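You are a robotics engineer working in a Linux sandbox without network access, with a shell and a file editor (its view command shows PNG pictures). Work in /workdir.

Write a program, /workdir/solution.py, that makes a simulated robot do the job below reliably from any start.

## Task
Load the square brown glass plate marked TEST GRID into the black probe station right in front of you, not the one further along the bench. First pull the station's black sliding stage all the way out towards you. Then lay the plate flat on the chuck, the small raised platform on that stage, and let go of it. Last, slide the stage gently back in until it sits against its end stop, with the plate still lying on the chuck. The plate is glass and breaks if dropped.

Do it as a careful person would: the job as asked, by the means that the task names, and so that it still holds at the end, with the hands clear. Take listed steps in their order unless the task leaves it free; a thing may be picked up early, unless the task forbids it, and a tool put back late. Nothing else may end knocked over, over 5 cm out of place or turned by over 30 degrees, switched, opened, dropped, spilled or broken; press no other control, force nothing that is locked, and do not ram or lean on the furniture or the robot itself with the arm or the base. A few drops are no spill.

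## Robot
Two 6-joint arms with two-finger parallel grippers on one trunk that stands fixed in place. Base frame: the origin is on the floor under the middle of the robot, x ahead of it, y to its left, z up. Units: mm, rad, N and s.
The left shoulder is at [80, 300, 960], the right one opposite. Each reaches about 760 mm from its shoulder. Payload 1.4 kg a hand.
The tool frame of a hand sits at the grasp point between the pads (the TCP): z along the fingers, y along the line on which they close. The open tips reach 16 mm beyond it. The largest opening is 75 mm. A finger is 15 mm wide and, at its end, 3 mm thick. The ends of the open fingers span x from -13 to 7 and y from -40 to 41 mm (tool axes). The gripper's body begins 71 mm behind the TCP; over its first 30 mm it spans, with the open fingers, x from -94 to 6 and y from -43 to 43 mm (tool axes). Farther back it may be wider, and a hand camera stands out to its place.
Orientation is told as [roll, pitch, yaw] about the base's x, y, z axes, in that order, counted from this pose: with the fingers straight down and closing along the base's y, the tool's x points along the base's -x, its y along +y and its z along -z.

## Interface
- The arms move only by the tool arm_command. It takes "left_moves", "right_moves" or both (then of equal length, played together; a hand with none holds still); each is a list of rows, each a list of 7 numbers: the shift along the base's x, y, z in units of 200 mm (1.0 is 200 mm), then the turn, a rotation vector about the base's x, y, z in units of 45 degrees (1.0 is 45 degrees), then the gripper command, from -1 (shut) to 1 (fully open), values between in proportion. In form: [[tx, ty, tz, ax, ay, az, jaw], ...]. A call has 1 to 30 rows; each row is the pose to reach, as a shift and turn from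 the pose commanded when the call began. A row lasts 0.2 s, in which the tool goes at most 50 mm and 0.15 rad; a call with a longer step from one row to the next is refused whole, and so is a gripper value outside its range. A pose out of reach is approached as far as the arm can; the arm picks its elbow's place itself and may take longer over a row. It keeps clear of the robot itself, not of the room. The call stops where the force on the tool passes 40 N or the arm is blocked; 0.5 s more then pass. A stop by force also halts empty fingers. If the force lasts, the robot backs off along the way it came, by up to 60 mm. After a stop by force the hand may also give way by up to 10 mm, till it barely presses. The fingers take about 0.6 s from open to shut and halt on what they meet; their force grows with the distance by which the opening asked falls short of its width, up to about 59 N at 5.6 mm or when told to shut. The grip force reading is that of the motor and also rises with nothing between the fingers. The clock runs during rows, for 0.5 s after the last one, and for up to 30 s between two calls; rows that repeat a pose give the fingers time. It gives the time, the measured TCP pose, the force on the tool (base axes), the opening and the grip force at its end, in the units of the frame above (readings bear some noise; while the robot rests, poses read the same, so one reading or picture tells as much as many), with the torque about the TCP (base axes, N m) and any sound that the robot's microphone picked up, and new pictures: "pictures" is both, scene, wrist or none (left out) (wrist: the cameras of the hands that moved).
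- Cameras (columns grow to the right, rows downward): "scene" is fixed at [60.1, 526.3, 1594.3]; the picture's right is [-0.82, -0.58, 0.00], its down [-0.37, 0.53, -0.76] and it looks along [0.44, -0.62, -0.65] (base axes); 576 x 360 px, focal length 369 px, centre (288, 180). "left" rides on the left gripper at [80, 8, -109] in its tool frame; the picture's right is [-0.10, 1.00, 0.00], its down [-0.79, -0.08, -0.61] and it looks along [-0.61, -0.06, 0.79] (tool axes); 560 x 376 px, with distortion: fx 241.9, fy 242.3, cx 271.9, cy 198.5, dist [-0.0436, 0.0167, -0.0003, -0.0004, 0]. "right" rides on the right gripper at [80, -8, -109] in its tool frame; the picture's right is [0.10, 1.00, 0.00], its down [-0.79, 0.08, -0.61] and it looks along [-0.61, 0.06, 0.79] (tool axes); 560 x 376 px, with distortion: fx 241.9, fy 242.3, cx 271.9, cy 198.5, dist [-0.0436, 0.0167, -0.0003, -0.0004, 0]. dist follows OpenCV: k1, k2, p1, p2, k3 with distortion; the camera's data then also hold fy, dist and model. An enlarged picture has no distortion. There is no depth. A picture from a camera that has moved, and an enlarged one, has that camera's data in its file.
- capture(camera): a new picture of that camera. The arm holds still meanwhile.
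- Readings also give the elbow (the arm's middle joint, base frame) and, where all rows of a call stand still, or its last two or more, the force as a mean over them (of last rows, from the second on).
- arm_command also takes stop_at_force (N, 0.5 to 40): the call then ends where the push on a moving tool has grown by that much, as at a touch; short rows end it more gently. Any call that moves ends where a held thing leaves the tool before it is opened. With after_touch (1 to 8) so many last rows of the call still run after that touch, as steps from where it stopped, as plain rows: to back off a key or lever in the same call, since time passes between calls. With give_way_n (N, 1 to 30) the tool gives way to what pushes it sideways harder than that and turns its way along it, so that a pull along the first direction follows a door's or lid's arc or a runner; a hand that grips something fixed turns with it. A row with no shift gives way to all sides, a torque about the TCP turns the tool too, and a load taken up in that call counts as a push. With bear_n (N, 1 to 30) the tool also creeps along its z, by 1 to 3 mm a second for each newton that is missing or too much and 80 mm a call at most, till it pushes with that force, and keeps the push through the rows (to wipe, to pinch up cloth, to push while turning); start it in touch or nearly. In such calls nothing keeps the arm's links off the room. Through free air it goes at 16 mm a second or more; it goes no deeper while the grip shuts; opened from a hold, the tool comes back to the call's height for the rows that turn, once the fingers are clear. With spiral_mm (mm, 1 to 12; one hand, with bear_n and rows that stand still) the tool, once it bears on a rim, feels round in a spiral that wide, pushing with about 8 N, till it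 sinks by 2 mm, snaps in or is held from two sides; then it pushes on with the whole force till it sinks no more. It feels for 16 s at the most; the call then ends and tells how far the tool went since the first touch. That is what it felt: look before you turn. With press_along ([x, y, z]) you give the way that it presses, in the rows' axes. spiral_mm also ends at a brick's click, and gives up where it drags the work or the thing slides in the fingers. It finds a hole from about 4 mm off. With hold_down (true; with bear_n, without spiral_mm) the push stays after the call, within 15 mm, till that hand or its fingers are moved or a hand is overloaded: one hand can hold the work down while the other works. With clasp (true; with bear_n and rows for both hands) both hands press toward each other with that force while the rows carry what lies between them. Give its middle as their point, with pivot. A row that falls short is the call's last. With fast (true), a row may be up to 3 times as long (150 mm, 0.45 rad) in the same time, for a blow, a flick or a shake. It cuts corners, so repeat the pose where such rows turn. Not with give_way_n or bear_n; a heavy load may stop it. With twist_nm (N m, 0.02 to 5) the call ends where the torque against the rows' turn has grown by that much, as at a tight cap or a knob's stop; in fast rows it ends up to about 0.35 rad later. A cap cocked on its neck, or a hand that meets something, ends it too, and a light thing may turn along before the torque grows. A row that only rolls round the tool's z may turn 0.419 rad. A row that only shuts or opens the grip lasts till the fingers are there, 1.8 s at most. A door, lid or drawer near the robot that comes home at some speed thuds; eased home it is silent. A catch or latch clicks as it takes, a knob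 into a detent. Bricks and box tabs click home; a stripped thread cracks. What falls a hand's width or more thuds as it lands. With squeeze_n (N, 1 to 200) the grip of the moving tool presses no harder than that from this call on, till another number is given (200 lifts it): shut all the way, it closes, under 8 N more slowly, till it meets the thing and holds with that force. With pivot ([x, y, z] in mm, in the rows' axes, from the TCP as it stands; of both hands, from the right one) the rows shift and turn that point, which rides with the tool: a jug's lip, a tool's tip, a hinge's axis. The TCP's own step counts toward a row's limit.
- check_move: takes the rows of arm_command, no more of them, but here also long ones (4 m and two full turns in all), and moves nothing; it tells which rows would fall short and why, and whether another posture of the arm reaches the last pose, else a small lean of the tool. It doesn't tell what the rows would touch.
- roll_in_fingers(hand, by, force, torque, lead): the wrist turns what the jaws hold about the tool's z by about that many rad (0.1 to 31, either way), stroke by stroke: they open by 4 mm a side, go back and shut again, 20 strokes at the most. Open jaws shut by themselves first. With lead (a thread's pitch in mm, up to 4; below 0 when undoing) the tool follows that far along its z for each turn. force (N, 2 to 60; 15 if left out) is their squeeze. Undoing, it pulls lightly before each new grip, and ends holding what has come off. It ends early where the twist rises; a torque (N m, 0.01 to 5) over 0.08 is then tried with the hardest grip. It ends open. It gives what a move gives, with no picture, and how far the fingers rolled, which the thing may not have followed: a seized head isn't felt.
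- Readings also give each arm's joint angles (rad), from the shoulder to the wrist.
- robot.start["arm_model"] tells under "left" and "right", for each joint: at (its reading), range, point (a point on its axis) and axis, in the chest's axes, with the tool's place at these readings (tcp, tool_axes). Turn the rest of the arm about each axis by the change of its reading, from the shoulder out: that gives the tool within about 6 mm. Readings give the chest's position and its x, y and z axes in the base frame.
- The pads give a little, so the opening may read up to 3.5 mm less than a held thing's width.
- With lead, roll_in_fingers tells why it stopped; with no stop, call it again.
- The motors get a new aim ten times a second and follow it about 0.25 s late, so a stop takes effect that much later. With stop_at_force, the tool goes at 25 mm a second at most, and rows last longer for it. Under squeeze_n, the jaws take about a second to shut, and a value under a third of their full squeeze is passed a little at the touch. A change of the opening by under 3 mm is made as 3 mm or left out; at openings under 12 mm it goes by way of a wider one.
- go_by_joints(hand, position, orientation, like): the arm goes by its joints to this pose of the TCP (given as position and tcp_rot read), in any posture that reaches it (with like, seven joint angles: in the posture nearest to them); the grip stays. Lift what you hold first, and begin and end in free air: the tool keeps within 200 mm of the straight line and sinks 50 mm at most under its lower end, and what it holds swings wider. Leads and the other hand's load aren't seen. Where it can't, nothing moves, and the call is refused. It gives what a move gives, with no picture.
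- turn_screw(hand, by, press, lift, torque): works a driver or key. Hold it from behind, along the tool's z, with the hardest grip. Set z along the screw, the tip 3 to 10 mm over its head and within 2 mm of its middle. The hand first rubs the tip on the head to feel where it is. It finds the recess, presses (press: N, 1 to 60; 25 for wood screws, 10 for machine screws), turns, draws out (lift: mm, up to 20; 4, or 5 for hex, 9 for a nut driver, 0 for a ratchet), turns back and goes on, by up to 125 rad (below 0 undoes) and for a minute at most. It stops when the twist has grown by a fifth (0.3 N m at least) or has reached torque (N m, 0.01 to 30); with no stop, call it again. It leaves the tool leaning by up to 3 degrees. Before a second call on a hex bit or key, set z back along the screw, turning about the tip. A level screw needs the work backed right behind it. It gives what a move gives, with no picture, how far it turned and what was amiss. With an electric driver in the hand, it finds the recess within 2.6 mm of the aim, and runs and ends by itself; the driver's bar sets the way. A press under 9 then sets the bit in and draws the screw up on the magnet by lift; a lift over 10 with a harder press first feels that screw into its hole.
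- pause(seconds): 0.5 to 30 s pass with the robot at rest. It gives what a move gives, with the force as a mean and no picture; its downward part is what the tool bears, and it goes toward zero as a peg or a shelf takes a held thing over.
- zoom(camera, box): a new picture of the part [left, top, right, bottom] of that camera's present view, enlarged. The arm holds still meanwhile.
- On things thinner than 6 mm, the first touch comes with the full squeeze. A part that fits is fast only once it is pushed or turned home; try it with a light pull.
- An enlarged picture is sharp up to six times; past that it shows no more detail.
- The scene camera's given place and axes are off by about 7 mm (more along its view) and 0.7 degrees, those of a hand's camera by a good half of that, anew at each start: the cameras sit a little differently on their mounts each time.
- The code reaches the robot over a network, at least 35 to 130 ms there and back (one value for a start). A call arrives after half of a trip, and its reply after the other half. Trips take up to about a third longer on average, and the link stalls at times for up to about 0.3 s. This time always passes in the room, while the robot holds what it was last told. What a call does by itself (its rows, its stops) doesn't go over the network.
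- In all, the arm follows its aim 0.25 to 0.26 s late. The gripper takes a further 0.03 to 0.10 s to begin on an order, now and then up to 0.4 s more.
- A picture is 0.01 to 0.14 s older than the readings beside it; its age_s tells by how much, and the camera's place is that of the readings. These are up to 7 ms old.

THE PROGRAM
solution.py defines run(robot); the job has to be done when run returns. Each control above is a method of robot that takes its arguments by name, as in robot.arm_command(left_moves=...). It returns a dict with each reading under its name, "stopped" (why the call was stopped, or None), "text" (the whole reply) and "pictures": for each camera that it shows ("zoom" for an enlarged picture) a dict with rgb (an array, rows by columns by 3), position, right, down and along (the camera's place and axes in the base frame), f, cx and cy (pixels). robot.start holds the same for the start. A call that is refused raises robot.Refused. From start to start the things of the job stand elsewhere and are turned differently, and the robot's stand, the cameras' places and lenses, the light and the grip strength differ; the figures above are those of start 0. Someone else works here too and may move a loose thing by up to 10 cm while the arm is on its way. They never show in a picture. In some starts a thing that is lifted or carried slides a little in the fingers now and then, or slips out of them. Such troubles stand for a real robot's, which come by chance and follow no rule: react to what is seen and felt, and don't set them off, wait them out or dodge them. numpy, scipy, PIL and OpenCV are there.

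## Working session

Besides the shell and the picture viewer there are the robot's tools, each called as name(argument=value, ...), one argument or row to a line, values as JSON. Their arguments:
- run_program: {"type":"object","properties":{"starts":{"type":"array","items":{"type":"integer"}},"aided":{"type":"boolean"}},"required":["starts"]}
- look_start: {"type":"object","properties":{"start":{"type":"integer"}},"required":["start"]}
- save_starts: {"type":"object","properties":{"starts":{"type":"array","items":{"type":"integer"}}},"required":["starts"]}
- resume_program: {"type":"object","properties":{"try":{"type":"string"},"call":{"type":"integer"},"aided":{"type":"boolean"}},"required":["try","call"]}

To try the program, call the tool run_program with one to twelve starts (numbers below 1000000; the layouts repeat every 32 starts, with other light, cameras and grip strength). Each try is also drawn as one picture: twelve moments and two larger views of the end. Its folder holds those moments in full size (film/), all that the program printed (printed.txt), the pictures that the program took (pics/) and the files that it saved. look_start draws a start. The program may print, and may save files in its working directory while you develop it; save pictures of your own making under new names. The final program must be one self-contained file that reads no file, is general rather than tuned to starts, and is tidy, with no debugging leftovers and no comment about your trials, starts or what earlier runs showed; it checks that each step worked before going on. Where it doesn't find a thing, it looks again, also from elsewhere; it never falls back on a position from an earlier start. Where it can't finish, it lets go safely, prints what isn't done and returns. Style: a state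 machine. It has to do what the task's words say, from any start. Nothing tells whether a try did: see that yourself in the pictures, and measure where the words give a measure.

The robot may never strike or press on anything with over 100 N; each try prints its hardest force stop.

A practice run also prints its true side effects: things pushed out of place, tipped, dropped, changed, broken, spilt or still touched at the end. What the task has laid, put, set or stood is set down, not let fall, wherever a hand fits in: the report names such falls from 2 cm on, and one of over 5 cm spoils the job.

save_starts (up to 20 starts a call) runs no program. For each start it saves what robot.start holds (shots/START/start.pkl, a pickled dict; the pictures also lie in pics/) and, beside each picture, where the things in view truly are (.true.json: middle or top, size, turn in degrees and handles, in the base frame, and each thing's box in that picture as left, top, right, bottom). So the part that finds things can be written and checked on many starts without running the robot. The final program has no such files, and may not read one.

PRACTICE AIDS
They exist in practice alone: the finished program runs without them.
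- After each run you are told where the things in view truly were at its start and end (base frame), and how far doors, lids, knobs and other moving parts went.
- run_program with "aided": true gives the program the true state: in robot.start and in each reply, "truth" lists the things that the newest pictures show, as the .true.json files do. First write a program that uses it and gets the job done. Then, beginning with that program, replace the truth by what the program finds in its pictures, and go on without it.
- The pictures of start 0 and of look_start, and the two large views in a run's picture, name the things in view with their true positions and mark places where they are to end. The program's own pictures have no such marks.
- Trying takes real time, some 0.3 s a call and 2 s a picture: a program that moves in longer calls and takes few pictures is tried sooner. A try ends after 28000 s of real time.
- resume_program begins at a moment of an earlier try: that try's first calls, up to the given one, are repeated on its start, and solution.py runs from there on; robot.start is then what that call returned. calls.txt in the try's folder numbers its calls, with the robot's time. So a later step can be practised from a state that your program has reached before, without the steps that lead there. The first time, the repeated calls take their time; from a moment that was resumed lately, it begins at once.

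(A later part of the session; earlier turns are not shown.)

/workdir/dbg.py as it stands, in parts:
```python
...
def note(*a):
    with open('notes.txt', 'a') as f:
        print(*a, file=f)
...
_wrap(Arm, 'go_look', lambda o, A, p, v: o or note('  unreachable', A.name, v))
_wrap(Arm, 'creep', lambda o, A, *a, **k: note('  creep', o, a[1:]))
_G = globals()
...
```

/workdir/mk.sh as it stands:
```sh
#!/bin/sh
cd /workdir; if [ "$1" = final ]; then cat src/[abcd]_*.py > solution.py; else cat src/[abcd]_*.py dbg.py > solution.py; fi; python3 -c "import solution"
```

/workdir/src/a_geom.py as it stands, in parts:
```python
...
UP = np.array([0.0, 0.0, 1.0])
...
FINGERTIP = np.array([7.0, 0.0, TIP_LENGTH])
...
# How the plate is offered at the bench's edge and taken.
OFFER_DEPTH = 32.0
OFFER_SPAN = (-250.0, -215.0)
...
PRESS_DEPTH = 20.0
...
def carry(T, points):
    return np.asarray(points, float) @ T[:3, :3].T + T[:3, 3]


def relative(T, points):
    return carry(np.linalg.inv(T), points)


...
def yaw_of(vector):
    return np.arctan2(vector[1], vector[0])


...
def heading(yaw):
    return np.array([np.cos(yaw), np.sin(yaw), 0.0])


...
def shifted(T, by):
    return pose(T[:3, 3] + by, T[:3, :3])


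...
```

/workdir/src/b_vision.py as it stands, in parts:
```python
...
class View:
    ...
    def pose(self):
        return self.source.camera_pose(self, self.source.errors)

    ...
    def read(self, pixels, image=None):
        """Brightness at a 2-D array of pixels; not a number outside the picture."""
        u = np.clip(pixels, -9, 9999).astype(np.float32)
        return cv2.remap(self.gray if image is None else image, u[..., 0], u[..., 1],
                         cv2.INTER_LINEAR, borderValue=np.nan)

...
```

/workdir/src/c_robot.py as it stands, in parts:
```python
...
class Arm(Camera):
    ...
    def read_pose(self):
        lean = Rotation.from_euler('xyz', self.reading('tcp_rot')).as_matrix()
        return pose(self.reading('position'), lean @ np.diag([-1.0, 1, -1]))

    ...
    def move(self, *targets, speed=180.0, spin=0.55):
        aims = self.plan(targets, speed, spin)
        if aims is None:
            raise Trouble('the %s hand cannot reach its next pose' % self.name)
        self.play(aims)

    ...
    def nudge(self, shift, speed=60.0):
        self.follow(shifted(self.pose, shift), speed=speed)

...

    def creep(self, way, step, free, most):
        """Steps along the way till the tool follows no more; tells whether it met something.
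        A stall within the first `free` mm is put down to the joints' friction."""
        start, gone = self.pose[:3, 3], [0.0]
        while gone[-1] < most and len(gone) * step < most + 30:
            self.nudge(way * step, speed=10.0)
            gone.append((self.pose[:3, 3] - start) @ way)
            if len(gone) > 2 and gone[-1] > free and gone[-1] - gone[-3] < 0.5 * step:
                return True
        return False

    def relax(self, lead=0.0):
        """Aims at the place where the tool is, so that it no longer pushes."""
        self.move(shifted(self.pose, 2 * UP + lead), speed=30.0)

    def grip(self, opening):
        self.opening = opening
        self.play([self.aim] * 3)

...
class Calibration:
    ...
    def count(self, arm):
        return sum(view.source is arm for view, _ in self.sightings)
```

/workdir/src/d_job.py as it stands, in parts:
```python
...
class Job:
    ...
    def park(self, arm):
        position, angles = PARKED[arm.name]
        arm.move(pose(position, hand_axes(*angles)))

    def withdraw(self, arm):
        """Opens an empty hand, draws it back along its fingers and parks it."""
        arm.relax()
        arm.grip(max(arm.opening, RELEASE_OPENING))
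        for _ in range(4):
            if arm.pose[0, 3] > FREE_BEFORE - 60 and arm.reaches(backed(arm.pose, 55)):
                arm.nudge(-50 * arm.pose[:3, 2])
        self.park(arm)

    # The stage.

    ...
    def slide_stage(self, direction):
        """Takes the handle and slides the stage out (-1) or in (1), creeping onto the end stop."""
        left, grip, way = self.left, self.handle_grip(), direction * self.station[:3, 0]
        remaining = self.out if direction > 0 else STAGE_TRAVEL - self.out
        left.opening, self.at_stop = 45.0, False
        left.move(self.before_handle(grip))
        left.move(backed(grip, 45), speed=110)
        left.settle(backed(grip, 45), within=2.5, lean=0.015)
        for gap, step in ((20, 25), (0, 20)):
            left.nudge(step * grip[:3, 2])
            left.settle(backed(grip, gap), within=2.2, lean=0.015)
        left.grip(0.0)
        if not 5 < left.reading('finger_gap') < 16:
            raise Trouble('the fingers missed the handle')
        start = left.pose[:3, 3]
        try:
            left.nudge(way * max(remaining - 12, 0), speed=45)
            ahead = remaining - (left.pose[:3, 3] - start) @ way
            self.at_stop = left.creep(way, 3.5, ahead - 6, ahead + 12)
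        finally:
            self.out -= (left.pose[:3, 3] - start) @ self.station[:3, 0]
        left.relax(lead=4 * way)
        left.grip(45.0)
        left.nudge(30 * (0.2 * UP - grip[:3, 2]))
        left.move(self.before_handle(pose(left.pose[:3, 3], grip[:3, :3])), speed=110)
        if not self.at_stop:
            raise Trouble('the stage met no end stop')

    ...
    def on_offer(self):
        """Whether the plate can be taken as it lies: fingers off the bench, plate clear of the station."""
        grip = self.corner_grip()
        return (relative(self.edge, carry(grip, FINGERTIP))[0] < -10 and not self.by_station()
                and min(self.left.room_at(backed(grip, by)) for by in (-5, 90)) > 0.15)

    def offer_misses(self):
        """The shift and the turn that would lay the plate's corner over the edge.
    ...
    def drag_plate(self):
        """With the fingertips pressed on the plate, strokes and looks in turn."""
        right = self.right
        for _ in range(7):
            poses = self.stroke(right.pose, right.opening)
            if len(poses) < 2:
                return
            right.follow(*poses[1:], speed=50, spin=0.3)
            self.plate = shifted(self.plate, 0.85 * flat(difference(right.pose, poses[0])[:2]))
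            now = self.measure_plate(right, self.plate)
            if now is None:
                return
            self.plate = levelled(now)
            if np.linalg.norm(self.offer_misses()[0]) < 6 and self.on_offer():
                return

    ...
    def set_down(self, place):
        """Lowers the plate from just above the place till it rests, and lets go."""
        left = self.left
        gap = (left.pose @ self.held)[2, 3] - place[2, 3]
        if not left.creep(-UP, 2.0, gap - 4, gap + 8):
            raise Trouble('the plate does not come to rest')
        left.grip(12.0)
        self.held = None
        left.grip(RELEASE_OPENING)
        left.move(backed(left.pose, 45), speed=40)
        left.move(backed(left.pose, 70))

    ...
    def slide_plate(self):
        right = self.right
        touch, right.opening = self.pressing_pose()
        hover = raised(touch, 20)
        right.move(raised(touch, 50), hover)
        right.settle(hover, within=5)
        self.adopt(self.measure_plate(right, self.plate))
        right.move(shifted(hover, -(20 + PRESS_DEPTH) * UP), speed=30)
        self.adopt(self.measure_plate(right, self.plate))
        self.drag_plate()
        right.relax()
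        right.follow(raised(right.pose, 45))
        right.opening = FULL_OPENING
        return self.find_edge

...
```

```bash
cd /workdir && for r in 017_start5 017_start7 015_start22; do echo $r; sed -n '/done carry_plate/,/done check_laid/p' runs/$r/notes.txt | cut -c1-125 | tail -n +8; done; sed -n '/done check_laid/,$p' runs/017_start7/notes.txt | cut -c1-125
```

```text
017_start5
  plate right v65 [ 609.1   -8.9 1127.7] yaw -175.1 tilt [-0.1  0. ] 
  held [ 0.2  3.6 80.1] normal [-0.4  0.2]
    . l 1 t210 [ 547.1   42.  1114.6] lag [-0.8  0.6  6.8] [-0.9 -1.6  0.2] F [-0.9  0.1  1.5] gap 1.7 52.7 
  plate right v66 [ 608.7   -8.7 1118.3] yaw -175.1 tilt [-0.  0.] 
  held [ 0.6  3.3 79.8] normal [-0.4  0.3]
    . l 1 t211 [ 546.5   42.  1113.5] lag [-0.2  0.5  5.9] [-0.8 -1.5  0.2] F [-0.5  0.5  1.4] gap 1.7 52.7 
    . l 1 t212 [ 546.4   42.2 1111.6] lag [-0.1  0.4  5.8] [-0.8 -1.5  0.2] F [ 0.2 -0.1  1.8] gap 1.7 52.6 
    . l 1 t213 [ 546.7   42.6 1108.9] lag [-0.5 -0.   6.5] [-0.9 -1.6  0.2] F [ 0.3 -1.5  2. ] gap 1.7 53.2 
    . l 1 t214 [ 546.7   42.5 1107.7] lag [-0.4  0.1  5.7] [-0.9 -1.6  0.2] F [-0.7 -0.6  1.5] gap 1.7 53.6 
    . l 1 t215 [ 546.7   42.6 1106.2] lag [-0.4 -0.   5.2] [-0.7 -1.4  0.1] F [-1.5  0.2  1.2] gap 1.7 53.0 
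    . l 1 t216 [ 546.5   42.5 1106.1] lag [ 0.1 -0.   3.3] [-0.7 -1.1  0.1] F [-0.1  0.2  1. ] gap 1.7 53.0 
    . l 1 t216 [ 546.5   41.7 1106. ] lag [0.1 0.7 1.4] [-0.4 -0.8 -0.1] F [ 0.6 -0.2  0.9] gap 1.7 53.0 
  creep True (2.0, np.float64(2.924921622266993), np.float64(14.924921622266993))
    . l 3 t218 [ 546.4   42.6 1109. ] lag [ 0.5 -0.3 -1.5] [-0.1 -0.2 -0. ] F [ 0.3 -0.1  0.9] gap 11.7 0.0 
    . l 3 t219 [ 546.3   42.5 1109. ] lag [ 0.6 -0.2 -1.5] [-0.1 -0.2 -0. ] F [ 0.3 -0.3  0.5] gap 37.7 0.1 
    . l 6 t221 [ 513.6   70.  1103. ] lag [-2.3  1.3  4.4] [-0.4 -0.7 -0.2] F [ 4.9 -3.6 -0.1] gap 37.7 0.0 
    . l 2 t222 [ 461.1  112.9 1100. ] lag [-1.7  1.6  1.5] [-0.3 -0.5 -0.4] F [ 3.5 -3.5  0.4] gap 37.7 0.1 
== done lay_plate t222 out 190.0 [ 0. -0.  2.]
    . r 1 t223 [ 401.1  -50.3 1329.7] lag [-1.2  0.3  0.3] [-0.1 -0.4 -0.3] F [4.3 4.2 8.5] gap 75.0 0.1 
  plate right v67 [ 609.    -7.6 1110.7] yaw -174.9 tilt [ 0.  -0.4] 
    . r 19 t228 [ 329.2 -520.1 1079.7] lag [0.8 0.1 0.2] [ 0.6  0.1 -0.4] F [-0.9  1.3 -1.1] gap 75.0 0.1 
== done check_laid t228 out 190.0 [0.3 1.3 1.3]
017_start7
    . l 2 t180 [ 557.2   93.4 1120.4] lag [-1.2 -0.3  8.7] [-0.5 -2.2  0.1] F [-0.9  1.7  2. ] gap 1.6 49.9 
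  plate right v49 [ 624.4   43.9 1122.8] yaw -83.9 tilt [ 0.1 -0.1] 
  held [ 4.6  1.  83.4] normal [-0.1  1.2]
    . l 1 t181 [ 556.7   92.1 1112.7] lag [-1.8 -1.5  7.9] [-0.5 -2.1  0.1] F [-2.1  1.2  1.7] gap 1.6 50.3 
    . l 1 t182 [ 556.4   90.9 1111.8] lag [-2.  -1.5  8.1] [-0.5 -1.8  0.2] F [-1.7  2.1  1.2] gap 1.6 50.8 
  plate right v50 [ 624.    41.7 1114.7] yaw -84.0 tilt [-0.3  0. ] 
  held [ 5.3  1.  83.5] normal [-0.2  1.1]
    . l 1 t182 [ 556.1   90.7 1111. ] lag [-1.7 -1.3  6.9] [-0.5 -1.8  0.2] F [0.2 0.1 1.2] gap 1.6 50.1 
    . l 1 t183 [ 556.2   89.5 1107.4] lag [-1.8 -0.1  8.5] [-0.4 -2.   0.2] F [0.3 1.  0.9] gap 1.6 50.2 
    . l 1 t184 [ 556.3   89.5 1106.3] lag [-1.9 -0.1  7.6] [-0.4 -2.   0.2] F [0.4 0.2 2.1] gap 1.6 49.9 
    . l 1 t185 [ 555.5   89.6 1105.2] lag [-1.1 -0.2  6.7] [-0.3 -1.7  0.2] F [2.  0.  2.3] gap 1.6 50.1 
    . l 1 t186 [ 555.6   89.6 1104.9] lag [-1.1 -0.2  5. ] [-0.3 -1.4  0.2] F [-0.2  0.3  1.3] gap 1.6 50.0 
    . l 1 t187 [ 555.4   89.5 1104.7] lag [-0.9 -0.2  3.2] [-0.  -1.1  0.2] F [0.3 0.8 2. ] gap 1.6 50.3 
  creep True (2.0, np.float64(3.1230624188467573), np.float64(15.123062418846757))
    . l 3 t188 [ 555.3   90.  1108. ] lag [-0.6 -0.7 -0.1] [ 0.2 -0.3  0.3] F [0.4 0.5 2. ] gap 11.6 0.1 
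    . l 3 t190 [ 555.2   89.8 1108.1] lag [-0.5 -0.5 -0.2] [ 0.2 -0.2  0.3] F [-0.2  0.5  1.5] gap 37.8 0.0 
    . l 6 t192 [ 523.4  116.7 1101.3] lag [-2.9  1.9  4.4] [-0.4 -0.6 -0.2] F [ 5.  -3.3 -0.5] gap 37.8 0.1 
    . l 2 t193 [ 472.3  159.1 1099.8] lag [-2.8  2.1 -1.3] [-0.1  0.2 -0.2] F [ 3.7 -3.   0.3] gap 37.8 0.0 
== done lay_plate t193 out 190.0 [0. 0. 2.]
    . r 1 t193 [ 399.9  -50.8 1329. ] lag [0.1 0.8 1. ] [-0.4 -0.3 -0. ] F [1.3 1.1 4.9] gap 75.1 0.0 
  plate right v51 [ 623.1   39.7 1106.7] yaw -84.1 tilt [ 0.6 -1. ] 
    . r 20 t198 [ 331.  -519.4 1079.8] lag [-1.  -0.6  0.2] [ 0.4  0.1 -0.3] F [-1.7  2.6 -2.8] gap 75.1 0.0 
== done check_laid t198 out 190.0 [-0.2 -1.7  1.1]
015_start22
  held [ 8.9  3.  89.4] normal [ 0.9 -0.1] depth 14.9 True
    . l 1 t139 [ 504.3  139.  1115.1] lag [-0.1 -1.3  7.6] [-0.1 -2.4  0.2] F [2.  0.1 2.3] gap 1.6 57.7 
    . l 1 t140 [ 505.1  137.8 1114.3] lag [-0.7 -1.6  8.5] [-0.4 -2.5  0.1] F [0.3 1.2 1.8] gap 1.6 57.8 
  plate right v28 [ 580.9   90.2 1117.2] yaw -77.4 tilt [ 0.1 -0.2] 
  held [10.3  3.2 88.9] normal [ 1.  -0.2] depth 14.0 True
    . l 1 t141 [ 505.4  137.4 1113.4] lag [-1.  -1.2  7.4] [-0.4 -2.4  0.2] F [0.3 1.4 2.1] gap 1.6 57.5 
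    . l 1 t142 [ 505.2  137.6 1110. ] lag [-0.8 -1.4  8.8] [-0.4 -2.5  0.1] F [1.3 0.1 1.8] gap 1.6 57.9 
    . l 1 t143 [ 505.4  137.3 1109.1] lag [-1.  -1.1  7.7] [-0.4 -2.4  0.2] F [ 0.  -0.3  1.4] gap 1.6 57.6 
    . l 1 t143 [ 505.8  137.  1107. ] lag [-1.4 -0.8  7.9] [-0.4 -2.2  0.2] F [-0.2  0.8  1.2] gap 1.6 57.7 
    . l 1 t144 [ 506.   136.9 1106.7] lag [-1.6 -0.7  6.1] [-0.2 -2.1  0.2] F [0.1 0.  1.5] gap 1.6 57.8 
    . l 1 t145 [ 506.2  136.8 1106.5] lag [-1.8 -0.6  4.3] [-0.1 -1.8  0.2] F [0.7 1.2 2.5] gap 1.6 58.3 
  creep True (2.0, np.float64(1.858404461112741), np.float64(13.858404461112741))
    . l 2 t146 [ 505.9  136.5 1107. ] lag [-1.5 -0.3  8.9] [-0.1 -1.8  0.1] F [ 1.8 -0.2 -4. ] gap 1.6 57.9 
    . l 3 t148 [ 505.9  136.3 1109.6] lag [-1.4 -0.1  6.3] [ 0.1 -1.2  0.1] F [ 1.8  0.1 -0.6] gap 11.5 0.0 
    . l 3 t149 [ 505.8  136.2 1109.6] lag [-1.3  0.   6.3] [ 0.1 -1.2  0.1] F [ 1.5  0.6 -1.4] gap 29.4 0.1 
    . l 7 t151 [ 467.2  165.  1117.7] lag [-1.4  2.3 -2.6] [0.4 0.2 0.1] F [ 5.4 -3.4 -0.6] gap 29.4 0.1 
    . l 2 t152 [ 414.6  207.7 1119.7] lag [-1.8  1.  -4.7] [0.1 0.7 0. ] F [ 4.4 -2.6  2.2] gap 29.4 0.0 
== done lay_plate t152 out 185.5 [-0. -0.  2.]
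    . r 1 t153 [ 402.6  -47.1 1325.5] lag [-2.5 -2.7  4.5] [-0.1 -0.8  0. ] F [3.2 2.5 6.6] gap 74.9 0.0 
  plate right v29 [ 582.6   88.2 1110. ] yaw -77.5 tilt [-0.2 -0.3] 
    . r 22 t158 [ 331.2 -518.2 1078.8] lag [-1.1 -1.7  1.3] [ 0.3  0.1 -0.3] F [-3.3  3.9 -5.3] gap 74.9 0.1 
== done check_laid t158 out 185.5 [ 2.7 -0.4  0.7]
== done check_laid t198 out 190.0 [-0.2 -1.7  1.1]
  handle [519.1  63.1 998.9] dip 27
    . l 7 t200 [ 477.1   74.9 1020.5] lag [ 1.6 -2.5 -0.3] [0.1 0.4 0.2] F [-1.5  3.2 -0.7] gap 44.8 0.1 
    . l 1 t201 [ 478.1   74.  1019.4] lag [ 2.1 -1.8  0.2] [0.  0.3 0.2] F [-4.1  5.9 -1.4] gap 44.8 0.0 
    . l 1 t202 [ 480.9   71.7 1020.6] lag [ 1.3 -1.4 -0.9] [0.3 0.3 0.1] F [-2.8  5.1 -1.2] gap 44.8 0.0 
    . l 3 t203 [ 499.4   67.2 1007.6] lag [ 4.3 -1.8  0.8] [-0.2 -0.5 -0.3] F [-4.7  2.5  0.3] gap 44.8 0.1 
    . l 1 t204 [ 503.    65.1 1011.5] lag [ 3.2  0.2 -2.8] [ 0.4 -0.2 -0.1] F [-3.7  2.4  0. ] gap 44.8 0.0 
    . l 1 t205 [ 503.2   65.5 1011. ] lag [ 1.9  1.7 -5.8] [0.6 0.6 0.3] F [ 0.2 -0.6  3.6] gap 44.8 0.1 
    . l 1 t206 [ 502.6   68.1 1005.7] lag [ 1.   0.8 -3.4] [0.2 0.4 0.4] F [-2.5  1.1  0.7] gap 44.8 0.0 
    . l 1 t207 [ 502.1   66.9 1006.4] lag [ 0.7  1.  -1.7] [-0.1  0.3  0.5] F [-2.6  2.8 -1.1] gap 44.8 0.0 
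    . l 2 t208 [516.3  65.  994.2] lag [ 3.6 -1.   1.5] [-0.4 -0.3 -0.1] F [-4.5  2.2 -0.1] gap 44.8 0.0 
    . l 1 t208 [519.4  63.4 997.8] lag [ 3.2 -1.3  2.5] [-0.3 -0.5 -0.3] F [-4.4  1.6 -0.7] gap 44.8 0.1 
    . l 3 t210 [519.9  62.5 999.1] lag [ 2.8 -0.5  1.1] [-0.3 -0.4 -0.1] F [-1.9  1.1  0.5] gap 9.5 50.0 
    . l 20 t215 [694.4  65.3 999.3] lag [ 6.1 -2.1  1.2] [-0.3 -0.9 -0.7] F [-11.9   6.3  -0.2] gap 9.5 49.4 
    . l 2 t216 [697.3  65.6 999.4] lag [ 6.7 -2.3  1. ] [-0.2 -0.9 -0.7] F [-9.9  3.1 -0.3] gap 9.5 50.3 
    . l 2 t217 [702.1  65.6 999.5] lag [ 5.4 -2.3  0.9] [-0.2 -0.9 -0.8] F [-11.1   5.7  -1.1] gap 9.5 50.4 
    . l 2 t218 [705.8  65.6 999.1] lag [ 5.2 -2.3  1.4] [-0.2 -0.9 -0.8] F [-15.7   7.9  -1.5] gap 9.5 50.0 
    . l 2 t219 [709.   65.4 999.5] lag [ 5.5 -2.1  0.9] [-0.2 -0.9 -0.8] F [-11.    4.8   0.1] gap 9.5 50.5 
    . l 2 t220 [711.   65.8 999.3] lag [ 6.9 -2.3  1.1] [-0.4 -1.1 -0.8] F [-13.6   5.7   0. ] gap 9.5 49.2 
    . l 2 t221 [711.7  65.5 999.2] lag [ 9.6 -2.   1.4] [-0.5 -2.1 -0.9] F [-15.4   6.1  -0.3] gap 9.5 50.0 
    . l 2 t222 [712.4  65.4 999.1] lag [12.4 -1.8  1.6] [-0.7 -2.8 -1. ] F [-22.5   9.6  -0.4] gap 9.5 50.4 
  creep True (3.5, np.float64(9.503886965351853), np.float64(27.503886965351853))
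    . l 2 t223 [ 711.9   65.4 1000.8] lag [4.4 0.  0.5] [ 0.  -0.5 -0.3] F [-5.4  2.4 -1.7] gap 9.5 49.7 
    . l 3 t224 [ 713.5   64.2 1005.4] lag [ 3.   1.1 -4.2] [ 0.4  0.2 -0. ] F [-7.5  3.9 -2. ] gap 45.6 0.0 
    . l 3 t226 [ 691.9   71.2 1019.3] lag [-1.5  0.3  1.6] [ 0.1 -0.2  0.1] F [12.8 -6.8  3.2] gap 45.6 0.1 
    . l 8 t228 [ 547.2  104.  1094.8] lag [-2.4  1.6  2.5] [ 0.  -0.2  0.2] F [ 7.3 -3.8  2.9] gap 45.6 0.0 
== done push_stage t228 out -2.4 [-0.2 -1.7  1.1]
    . l 8 t230 [ 423.5  116.  1323.4] lag [-3.5  4.1  6.6] [-0.2 -0.3  0.1] F [ 1.8  0.1 -2.4] gap 45.6 0.2 
  plate left v52 [ 814.9   49.3 1100.7] yaw -84.5 tilt [ 0.4 -0.5] 
    . l 7 t232 [ 342.   199.5 1131.8] lag [-2.   0.5 -1.8] [-0.3  0.2  0.1] F [-0.7 -2.3  2.9] gap 45.6 0.1 
== done check_home t232 out -2.6 [-0.2 -1.7  1.1]
errors left [ 3.  -3.3 -0.3] [-0.1  0.3  0.2 -0.8  0.4  0.1  3.1  0.9 -2.4]
errors right [ 2.5  1.8 -1.1] [ 0.1  0.2  0.1  0.8 -0.3 -0.  -1.4  1.  -0.9]
errors scene [ 2.4  4.9 -9. ] [0.2 0.1 0.1]
```

```bash
cd /workdir && cat > ed.py <<'E'
def sub(f,a,b):
    f={'A':'src/a_geom.py','B':'src/b_vision.py','C':'src/c_robot.py','J':'src/d_job.py'}.get(f,f)
    s=open(f).read(); assert s.count(a)==1,(f,a,s.count(a)); open(f,'w').write(s.replace(a,b))
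E
python3 - <<'E'
from ed import sub
sub('C','''    def creep(self, way, step, free, most):
        """Steps along the way till the tool follows no more; tells whether it met something.
        A stall within the first `free` mm is put down to the joints' friction."""
''','''    def creep(self, way, step, stall, free, most):
        """Steps along the way till two steps take the tool less than `stall` mm; tells whether
        that happened. A stall within the first `free` mm is put down to the joints' friction."""
''')
sub('C','gone[-1] - gone[-3] < 0.5 * step','gone[-1] - gone[-3] < stall')
sub('J','left.creep(way, 3.5, ahead - 6, ahead + 12)','left.creep(way, step=3.5, stall=4.0, free=ahead - 6, most=ahead + 12)')
sub('J','left.creep(-UP, 2.0, gap - 4, gap + 8)','left.creep(-UP, step=2.0, stall=1.0, free=gap - 4, most=gap + 8)')
sub('J','''        left.relax(lead=4 * way)
        left.grip(45.0)
        left.nudge(30''','''            left.relax(lead=4 * way)
            left.grip(45.0)
        left.nudge(30''')
sub('J','''                arm.nudge(-50 * arm.pose[:3, 2])
        self.park(arm)
''','''                arm.nudge(-50 * arm.pose[:3, 2])
        self.park(arm)
        arm.aim = arm.read_pose()
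''')
sub('A','OFFER_DEPTH = 32.0','OFFER_DEPTH = 28.0')
sub('J','carry(grip, FINGERTIP))[0] < -10','carry(grip, FINGERTIP))[0] < -8')
sub('J','''            if np.linalg.norm(self.offer_misses()[0]) < 6 and self.on_offer():''','''            if relative(self.edge, self.plate[:3, 3])[0] < OFFER_DEPTH + 4 and self.on_offer():''')
sub('J','''        right.move(shifted(hover, -(20 + PRESS_DEPTH) * UP), speed=30)
''','''        landed, ahead = shifted(hover, -20 * UP), heading(yaw_of(touch[:3, 2]))
        right.move(landed, shifted(landed, -PRESS_DEPTH * (UP + 0.55 * ahead)), speed=30)
''')
sub('dbg.py',"note('  creep', o, a[1:])","note('  creep', o, {a: round(float(b), 1) for a, b in k.items()})")
E
./mk.sh
```

```text
(no output)
```

run_program(
  starts=[5,6,18,4],
)

```text
start 5: the program ran to its end; ended at 211 s after 161 calls; force stops 0; side effects: none; picture: runs/018_start5/film.png
truly, at the start (base frame, mm): probe station 2 stage middle [809.0, -10.0, 1009.0], slid to 0.0 (shut 0.0, open 190.0); photomask middle [558.0, -222.0, 901.0], turned 173.0 degrees; probe station 2 chuck top [810.0, -10.0, 1105.0], turned -90.0 degrees; breakdown tester lead middle [561.0, 167.0, 918.0]; breakdown tester range knob middle [613.0, 300.0, 947.0], turned to 0.0 degrees (shut 0.0, open 180.0); ohmmeter lead middle [578.0, 198.0, 981.0]; breakdown tester run button middle [620.0, 348.0, 952.0], slid to -0.0 (shut 0.0, open 4.0); ohmmeter range knob middle [618.0, 300.0, 1047.0], turned to 0.0 degrees (shut 0.0, open 180.0); probe station 2 ring light switch middle [607.0, -137.0, 977.0], turned to -0.0 degrees (shut 0.0, open 50.0); ohmmeter run button middle [625.0, 348.0, 1052.0], slid to -0.0 (shut 0.0, open 4.0); breakdown tester power switch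 middle [612.0, 492.0, 944.0], turned to -0.0 degrees (shut 0.0, open 50.0); ohmmeter power switch middle [617.0, 492.0, 1044.0], turned to -0.0 degrees (shut 0.0, open 50.0); breakdown tester middle [760.0, 360.0, 950.0], turned -90.0 degrees; ohmmeter middle [765.0, 360.0, 1050.0], turned -90.0 degrees; lab stool middle [620.0, -180.0, 333.0], turned -110.0 degrees
truly, at the end (base frame, mm): probe station 2 stage middle [809.0, -10.0, 1009.0], slid to 0.5 (shut 0.0, open 190.0); photomask middle [809.0, -10.0, 1106.0], turned -175.0 degrees; probe station 2 chuck top [810.0, -10.0, 1105.0], turned -90.0 degrees; ohmmeter lead middle [578.0, 198.0, 981.0]; breakdown tester lead middle [561.0, 167.0, 918.0]; ohmmeter range knob middle [618.0, 300.0, 1047.0], turned to 0.0 degrees (shut 0.0, open 180.0); probe station 2 vacuum switch middle [607.0, 115.0, 977.0], turned to -0.0 degrees (shut 0.0, open 50.0); ohmmeter run button middle [625.0, 348.0, 1052.0], slid to -0.0 (shut 0.0, open 4.0); breakdown tester range knob middle [613.0, 300.0, 947.0], turned to 0.0 degrees (shut 0.0, open 180.0); breakdown tester run button middle [620.0, 348.0, 952.0], slid to -0.0 (shut 0.0, open 4.0); ohmmeter power switch middle [617.0, 492.0, 1044.0], turned to -0.0 degrees (shut 0.0, open 50.0); computer mouse middle [620.0, -790.0, 919.0], turned -10.0 degrees; breakdown tester power switch middle [612.0, 492.0, 944.0], turned to -0.0 degrees (shut 0.0, open 50.0); probe station 2 ring light switch middle [607.0, -137.0, 977.0], turned to -0.0 degrees (shut 0.0, open 50.0); ohmmeter middle [765.0, 360.0, 1050.0], turned -90.0 degrees
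truly, parts that move: probe station 2 stage slides from 0 (shut) to 190 (open) mm: 0 at the start, 0 to 190 on the way, 0.5 at the end; breakdown tester range knob turns from 0 (shut) to 180 (open) degrees: 0 at the start, 0 to 0 on the way, 0 at the end; breakdown tester run button slides from 0 (shut) to 4 (open) mm: -0 at the start, -0 to -0 on the way, -0 at the end; ohmmeter range knob turns from 0 (shut) to 180 (open) degrees: 0 at the start, 0 to 0 on the way, 0 at the end; probe station 2 ring light switch turns from 0 (shut) to 50 (open) degrees: -0 at the start, -0 to -0 on the way, -0 at the end; ohmmeter run button slides from 0 (shut) to 4 (open) mm: -0 at the start, -0 to -0 on the way, -0 at the end; breakdown tester power switch turns from 0 (shut) to 50 (open) degrees: -0 at the start, -0 to -0 on the way, -0 at the end; ohmmeter power switch turns from 0 (shut) to 50 (open) degrees: -0 at the start, -0 to -0 on the way, -0 at the end
Done.

start 6: the program ran to its end; ended at 260 s after 196 calls; force stops 0; side effects: none; picture: runs/018_start6/film.png
truly, at the start (base frame, mm): probe station 2 stage middle [809.0, 40.0, 1009.0], slid to 0.0 (shut 0.0, open 190.0); photomask middle [558.0, -126.0, 901.0], turned 75.0 degrees; probe station 2 chuck top [810.0, 40.0, 1105.0], turned -90.0 degrees; breakdown tester lead middle [561.0, 217.0, 918.0]; ohmmeter lead middle [578.0, 248.0, 981.0]; breakdown tester range knob middle [613.0, 350.0, 947.0], turned to 0.0 degrees (shut 0.0, open 180.0); breakdown tester run button middle [620.0, 398.0, 952.0], slid to -0.0 (shut 0.0, open 4.0); probe station 2 vacuum switch middle [607.0, 165.0, 977.0], turned to -0.0 degrees (shut 0.0, open 50.0); ohmmeter range knob middle [618.0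, 350.0, 1047.0], turned to 0.0 degrees (shut 0.0, open 180.0); ohmmeter run button middle [625.0, 398.0, 1052.0], slid to -0.0 (shut 0.0, open 4.0); probe station 2 ring light switch middle [607.0, -87.0, 977.0], turned to -0.0 degrees (shut 0.0, open 50.0); breakdown tester power switch middle [612.0, 542.0, 944.0], turned to -0.0 degrees (shut 0.0, open 50.0); ohmmeter power switch middle [617.0, 542.0, 1044.0], turned to -0.0 degrees (shut 0.0, open 50.0); breakdown tester middle [760.0, 410.0, 950.0], turned -90.0 degrees; ohmmeter middle [765.0, 410.0, 1050.0], turned -90.0 degrees; lab stool middle [620.0, -130.0, 333.0], turned -110.0 degrees
truly, at the end (base frame, mm): probe station 2 stage middle [809.0, 40.0, 1009.0], slid to -0.0 (shut 0.0, open 190.0); photomask middle [809.0, 39.0, 1106.0], turned 96.0 degrees; probe station 2 chuck top [810.0, 40.0, 1105.0], turned -90.0 degrees; ohmmeter lead middle [578.0, 248.0, 981.0]; breakdown tester lead middle [561.0, 217.0, 918.0]; probe station 2 vacuum switch middle [607.0, 165.0, 977.0], turned to -0.0 degrees (shut 0.0, open 50.0); ohmmeter range knob middle [618.0, 350.0, 1047.0], turned to 0.0 degrees (shut 0.0, open 180.0); ohmmeter run button middle [625.0, 398.0, 1052.0], slid to -0.0 (shut 0.0, open 4.0); breakdown tester range knob middle [613.0, 350.0, 947.0], turned to 0.0 degrees (shut 0.0, open 180.0); breakdown tester run button middle [620.0, 398.0, 952.0], slid to -0.0 (shut 0.0, open 4.0); computer mouse middle [620.0, -740.0, 919.0], turned -10.0 degrees; probe station 2 ring light switch middle [607.0, -87.0, 977.0], turned to -0.0 degrees (shut 0.0, open 50.0); capacitance meter power switch middle [612.0, -833.0, 944.0], turned to -0.0 degrees (shut 0.0, open 50.0); ohmmeter power switch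 middle [617.0, 542.0, 1044.0], turned to -0.0 degrees (shut 0.0, open 50.0)
truly, parts that move: probe station 2 stage slides from 0 (shut) to 190 (open) mm: 0 at the start, 0 to 190 on the way, -0 at the end; breakdown tester range knob turns from 0 (shut) to 180 (open) degrees: 0 at the start, 0 to 0 on the way, 0 at the end; breakdown tester run button slides from 0 (shut) to 4 (open) mm: -0 at the start, -0 to -0 on the way, -0 at the end; probe station 2 vacuum switch turns from 0 (shut) to 50 (open) degrees: -0 at the start, -0 to -0 on the way, -0 at the end; ohmmeter range knob turns from 0 (shut) to 180 (open) degrees: 0 at the start, 0 to 0 on the way, 0 at the end; ohmmeter run button slides from 0 (shut) to 4 (open) mm: -0 at the start, -0 to -0 on the way, -0 at the end; probe station 2 ring light switch turns from 0 (shut) to 50 (open) degrees: -0 at the start, -0 to -0 on the way, -0 at the end; breakdown tester power switch turns from 0 (shut) to 50 (open) degrees: -0 at the start, -0 to -0 on the way, -0 at the end
Done.

start 18: the program ran to its end; ended at 185 s after 136 calls; force stops 0; side effects: none; picture: runs/018_start18/film.png
truly, at the start (base frame, mm): probe station 2 stage middle [809.0, -10.0, 1009.0], slid to 0.0 (shut 0.0, open 190.0); photomask middle [624.0, -358.0, 901.0], turned 89.0 degrees; probe station 2 chuck top [810.0, -10.0, 1105.0], turned -90.0 degrees; breakdown tester lead middle [561.0, 167.0, 918.0]; breakdown tester range knob middle [613.0, 300.0, 947.0], turned to 0.0 degrees (shut 0.0, open 180.0); ohmmeter lead middle [578.0, 198.0, 981.0]; ohmmeter range knob middle [618.0, 300.0, 1047.0], turned to 0.0 degrees (shut 0.0, open 180.0); probe station 2 ring light switch middle [607.0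, -137.0, 977.0], turned to -0.0 degrees (shut 0.0, open 50.0); breakdown tester power switch middle [612.0, 492.0, 944.0], turned to -0.0 degrees (shut 0.0, open 50.0); probe station 2 vacuum switch middle [607.0, 115.0, 977.0], turned to -0.0 degrees (shut 0.0, open 50.0); ohmmeter power switch middle [617.0, 492.0, 1044.0], turned to -0.0 degrees (shut 0.0, open 50.0); breakdown tester middle [760.0, 360.0, 950.0], turned -90.0 degrees; ohmmeter middle [765.0, 360.0, 1050.0], turned -90.0 degrees; lab stool middle [620.0, -180.0, 333.0], turned -110.0 degrees
truly, at the end (base frame, mm): probe station 2 stage middle [809.0, -10.0, 1009.0], slid to -0.0 (shut 0.0, open 190.0); photomask middle [809.0, -9.0, 1106.0], turned 95.0 degrees; probe station 2 chuck top [810.0, -10.0, 1105.0], turned -90.0 degrees; ohmmeter lead middle [578.0, 198.0, 981.0]; ohmmeter range knob middle [618.0, 300.0, 1047.0], turned to 0.0 degrees (shut 0.0, open 180.0); breakdown tester lead middle [561.0, 167.0, 918.0]; probe station 2 vacuum switch middle [607.0, 115.0, 977.0], turned to -0.0 degrees (shut 0.0, open 50.0); breakdown tester range knob middle [613.0, 300.0, 947.0], turned to 0.0 degrees (shut 0.0, open 180.0); ohmmeter power switch middle [617.0, 492.0, 1044.0], turned to -0.0 degrees (shut 0.0, open 50.0); computer mouse middle [620.0, -790.0, 919.0], turned -10.0 degrees; breakdown tester power switch middle [612.0, 492.0, 944.0], turned to -0.0 degrees (shut 0.0, open 50.0)
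truly, parts that move: probe station 2 stage slides from 0 (shut) to 190 (open) mm: 0 at the start, 0 to 190 on the way, -0 at the end; breakdown tester range knob turns from 0 (shut) to 180 (open) degrees: 0 at the start, 0 to 0 on the way, 0 at the end; ohmmeter range knob turns from 0 (shut) to 180 (open) degrees: 0 at the start, 0 to 0 on the way, 0 at the end; probe station 2 ring light switch turns from 0 (shut) to 50 (open) degrees: -0 at the start, -0 to -0 on the way, -0 at the end; breakdown tester power switch turns from 0 (shut) to 50 (open) degrees: -0 at the start, -0 to -0 on the way, -0 at the end; probe station 2 vacuum switch turns from 0 (shut) to 50 (open) degrees: -0 at the start, -0 to -0 on the way, -0 at the end; ohmmeter power switch turns from 0 (shut) to 50 (open) degrees: -0 at the start, -0 to -0 on the way, -0 at the end; breakdown tester run button slides from 0 (shut) to 4 (open) mm: -0 at the start, -0 to -0 on the way, -0 at the end
Done.

start 4: the program ran to its end; ended at 195 s after 149 calls; force stops 0; side effects: none; picture: runs/018_start4/film.png
truly, at the start (base frame, mm): probe station 2 stage middle [809.0, 40.0, 1009.0], slid to 0.0 (shut 0.0, open 190.0); photomask middle [625.0, -313.0, 901.0], turned 57.0 degrees; probe station 2 chuck top [810.0, 40.0, 1105.0], turned -90.0 degrees; breakdown tester lead middle [561.0, 217.0, 918.0]; ohmmeter lead middle [578.0, 248.0, 981.0]; probe station 2 vacuum switch middle [607.0, 165.0, 977.0], turned to -0.0 degrees (shut 0.0, open 50.0); probe station 2 ring light switch middle [607.0, -87.0, 977.0], turned to -0.0 degrees (shut 0.0, open 50.0); breakdown tester middle [760.0, 410.0, 950.0], turned -90.0 degrees; ohmmeter middle [765.0, 410.0, 1050.0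], turned -90.0 degrees; lab stool middle [620.0, -130.0, 333.0], turned -110.0 degrees
truly, at the end (base frame, mm): probe station 2 stage middle [809.0, 40.0, 1009.0], slid to -0.0 (shut 0.0, open 190.0); photomask middle [810.0, 41.0, 1106.0], turned 5.0 degrees; probe station 2 chuck top [810.0, 40.0, 1105.0], turned -90.0 degrees; ohmmeter lead middle [578.0, 248.0, 981.0]; breakdown tester lead middle [561.0, 217.0, 918.0]; probe station 2 vacuum switch middle [607.0, 165.0, 977.0], turned to -0.0 degrees (shut 0.0, open 50.0); computer mouse middle [620.0, -740.0, 919.0], turned -10.0 degrees; probe station 2 ring light switch middle [607.0, -87.0, 977.0], turned to -0.0 degrees (shut 0.0, open 50.0); capacitance meter power switch middle [612.0, -833.0, 944.0], turned to -0.0 degrees (shut 0.0, open 50.0)
truly, parts that move: probe station 2 stage slides from 0 (shut) to 190 (open) mm: 0 at the start, 0 to 190 on the way, -0 at the end; probe station 2 vacuum switch turns from 0 (shut) to 50 (open) degrees: -0 at the start, -0 to -0 on the way, -0 at the end; probe station 2 ring light switch turns from 0 (shut) to 50 (open) degrees: -0 at the start, -0 to -0 on the way, -0 at the end; breakdown tester range knob turns from 0 (shut) to 180 (open) degrees: 0 at the start, 0 to 0 on the way, 0 at the end; ohmmeter range knob turns from 0 (shut) to 180 (open) degrees: 0 at the start, 0 to 0 on the way, 0 at the end; breakdown tester run button slides from 0 (shut) to 4 (open) mm: -0 at the start, -0 to -0 on the way, -0 at the end; ohmmeter run button slides from 0 (shut) to 4 (open) mm: -0 at the start, -0 to -0 on the way, -0 at the end; probe station 2 probe lift lever turns from 0 (shut) to 36 (open) degrees: 36 at the start, 36 to 36 on the way, 36 at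 the end
Done.
```

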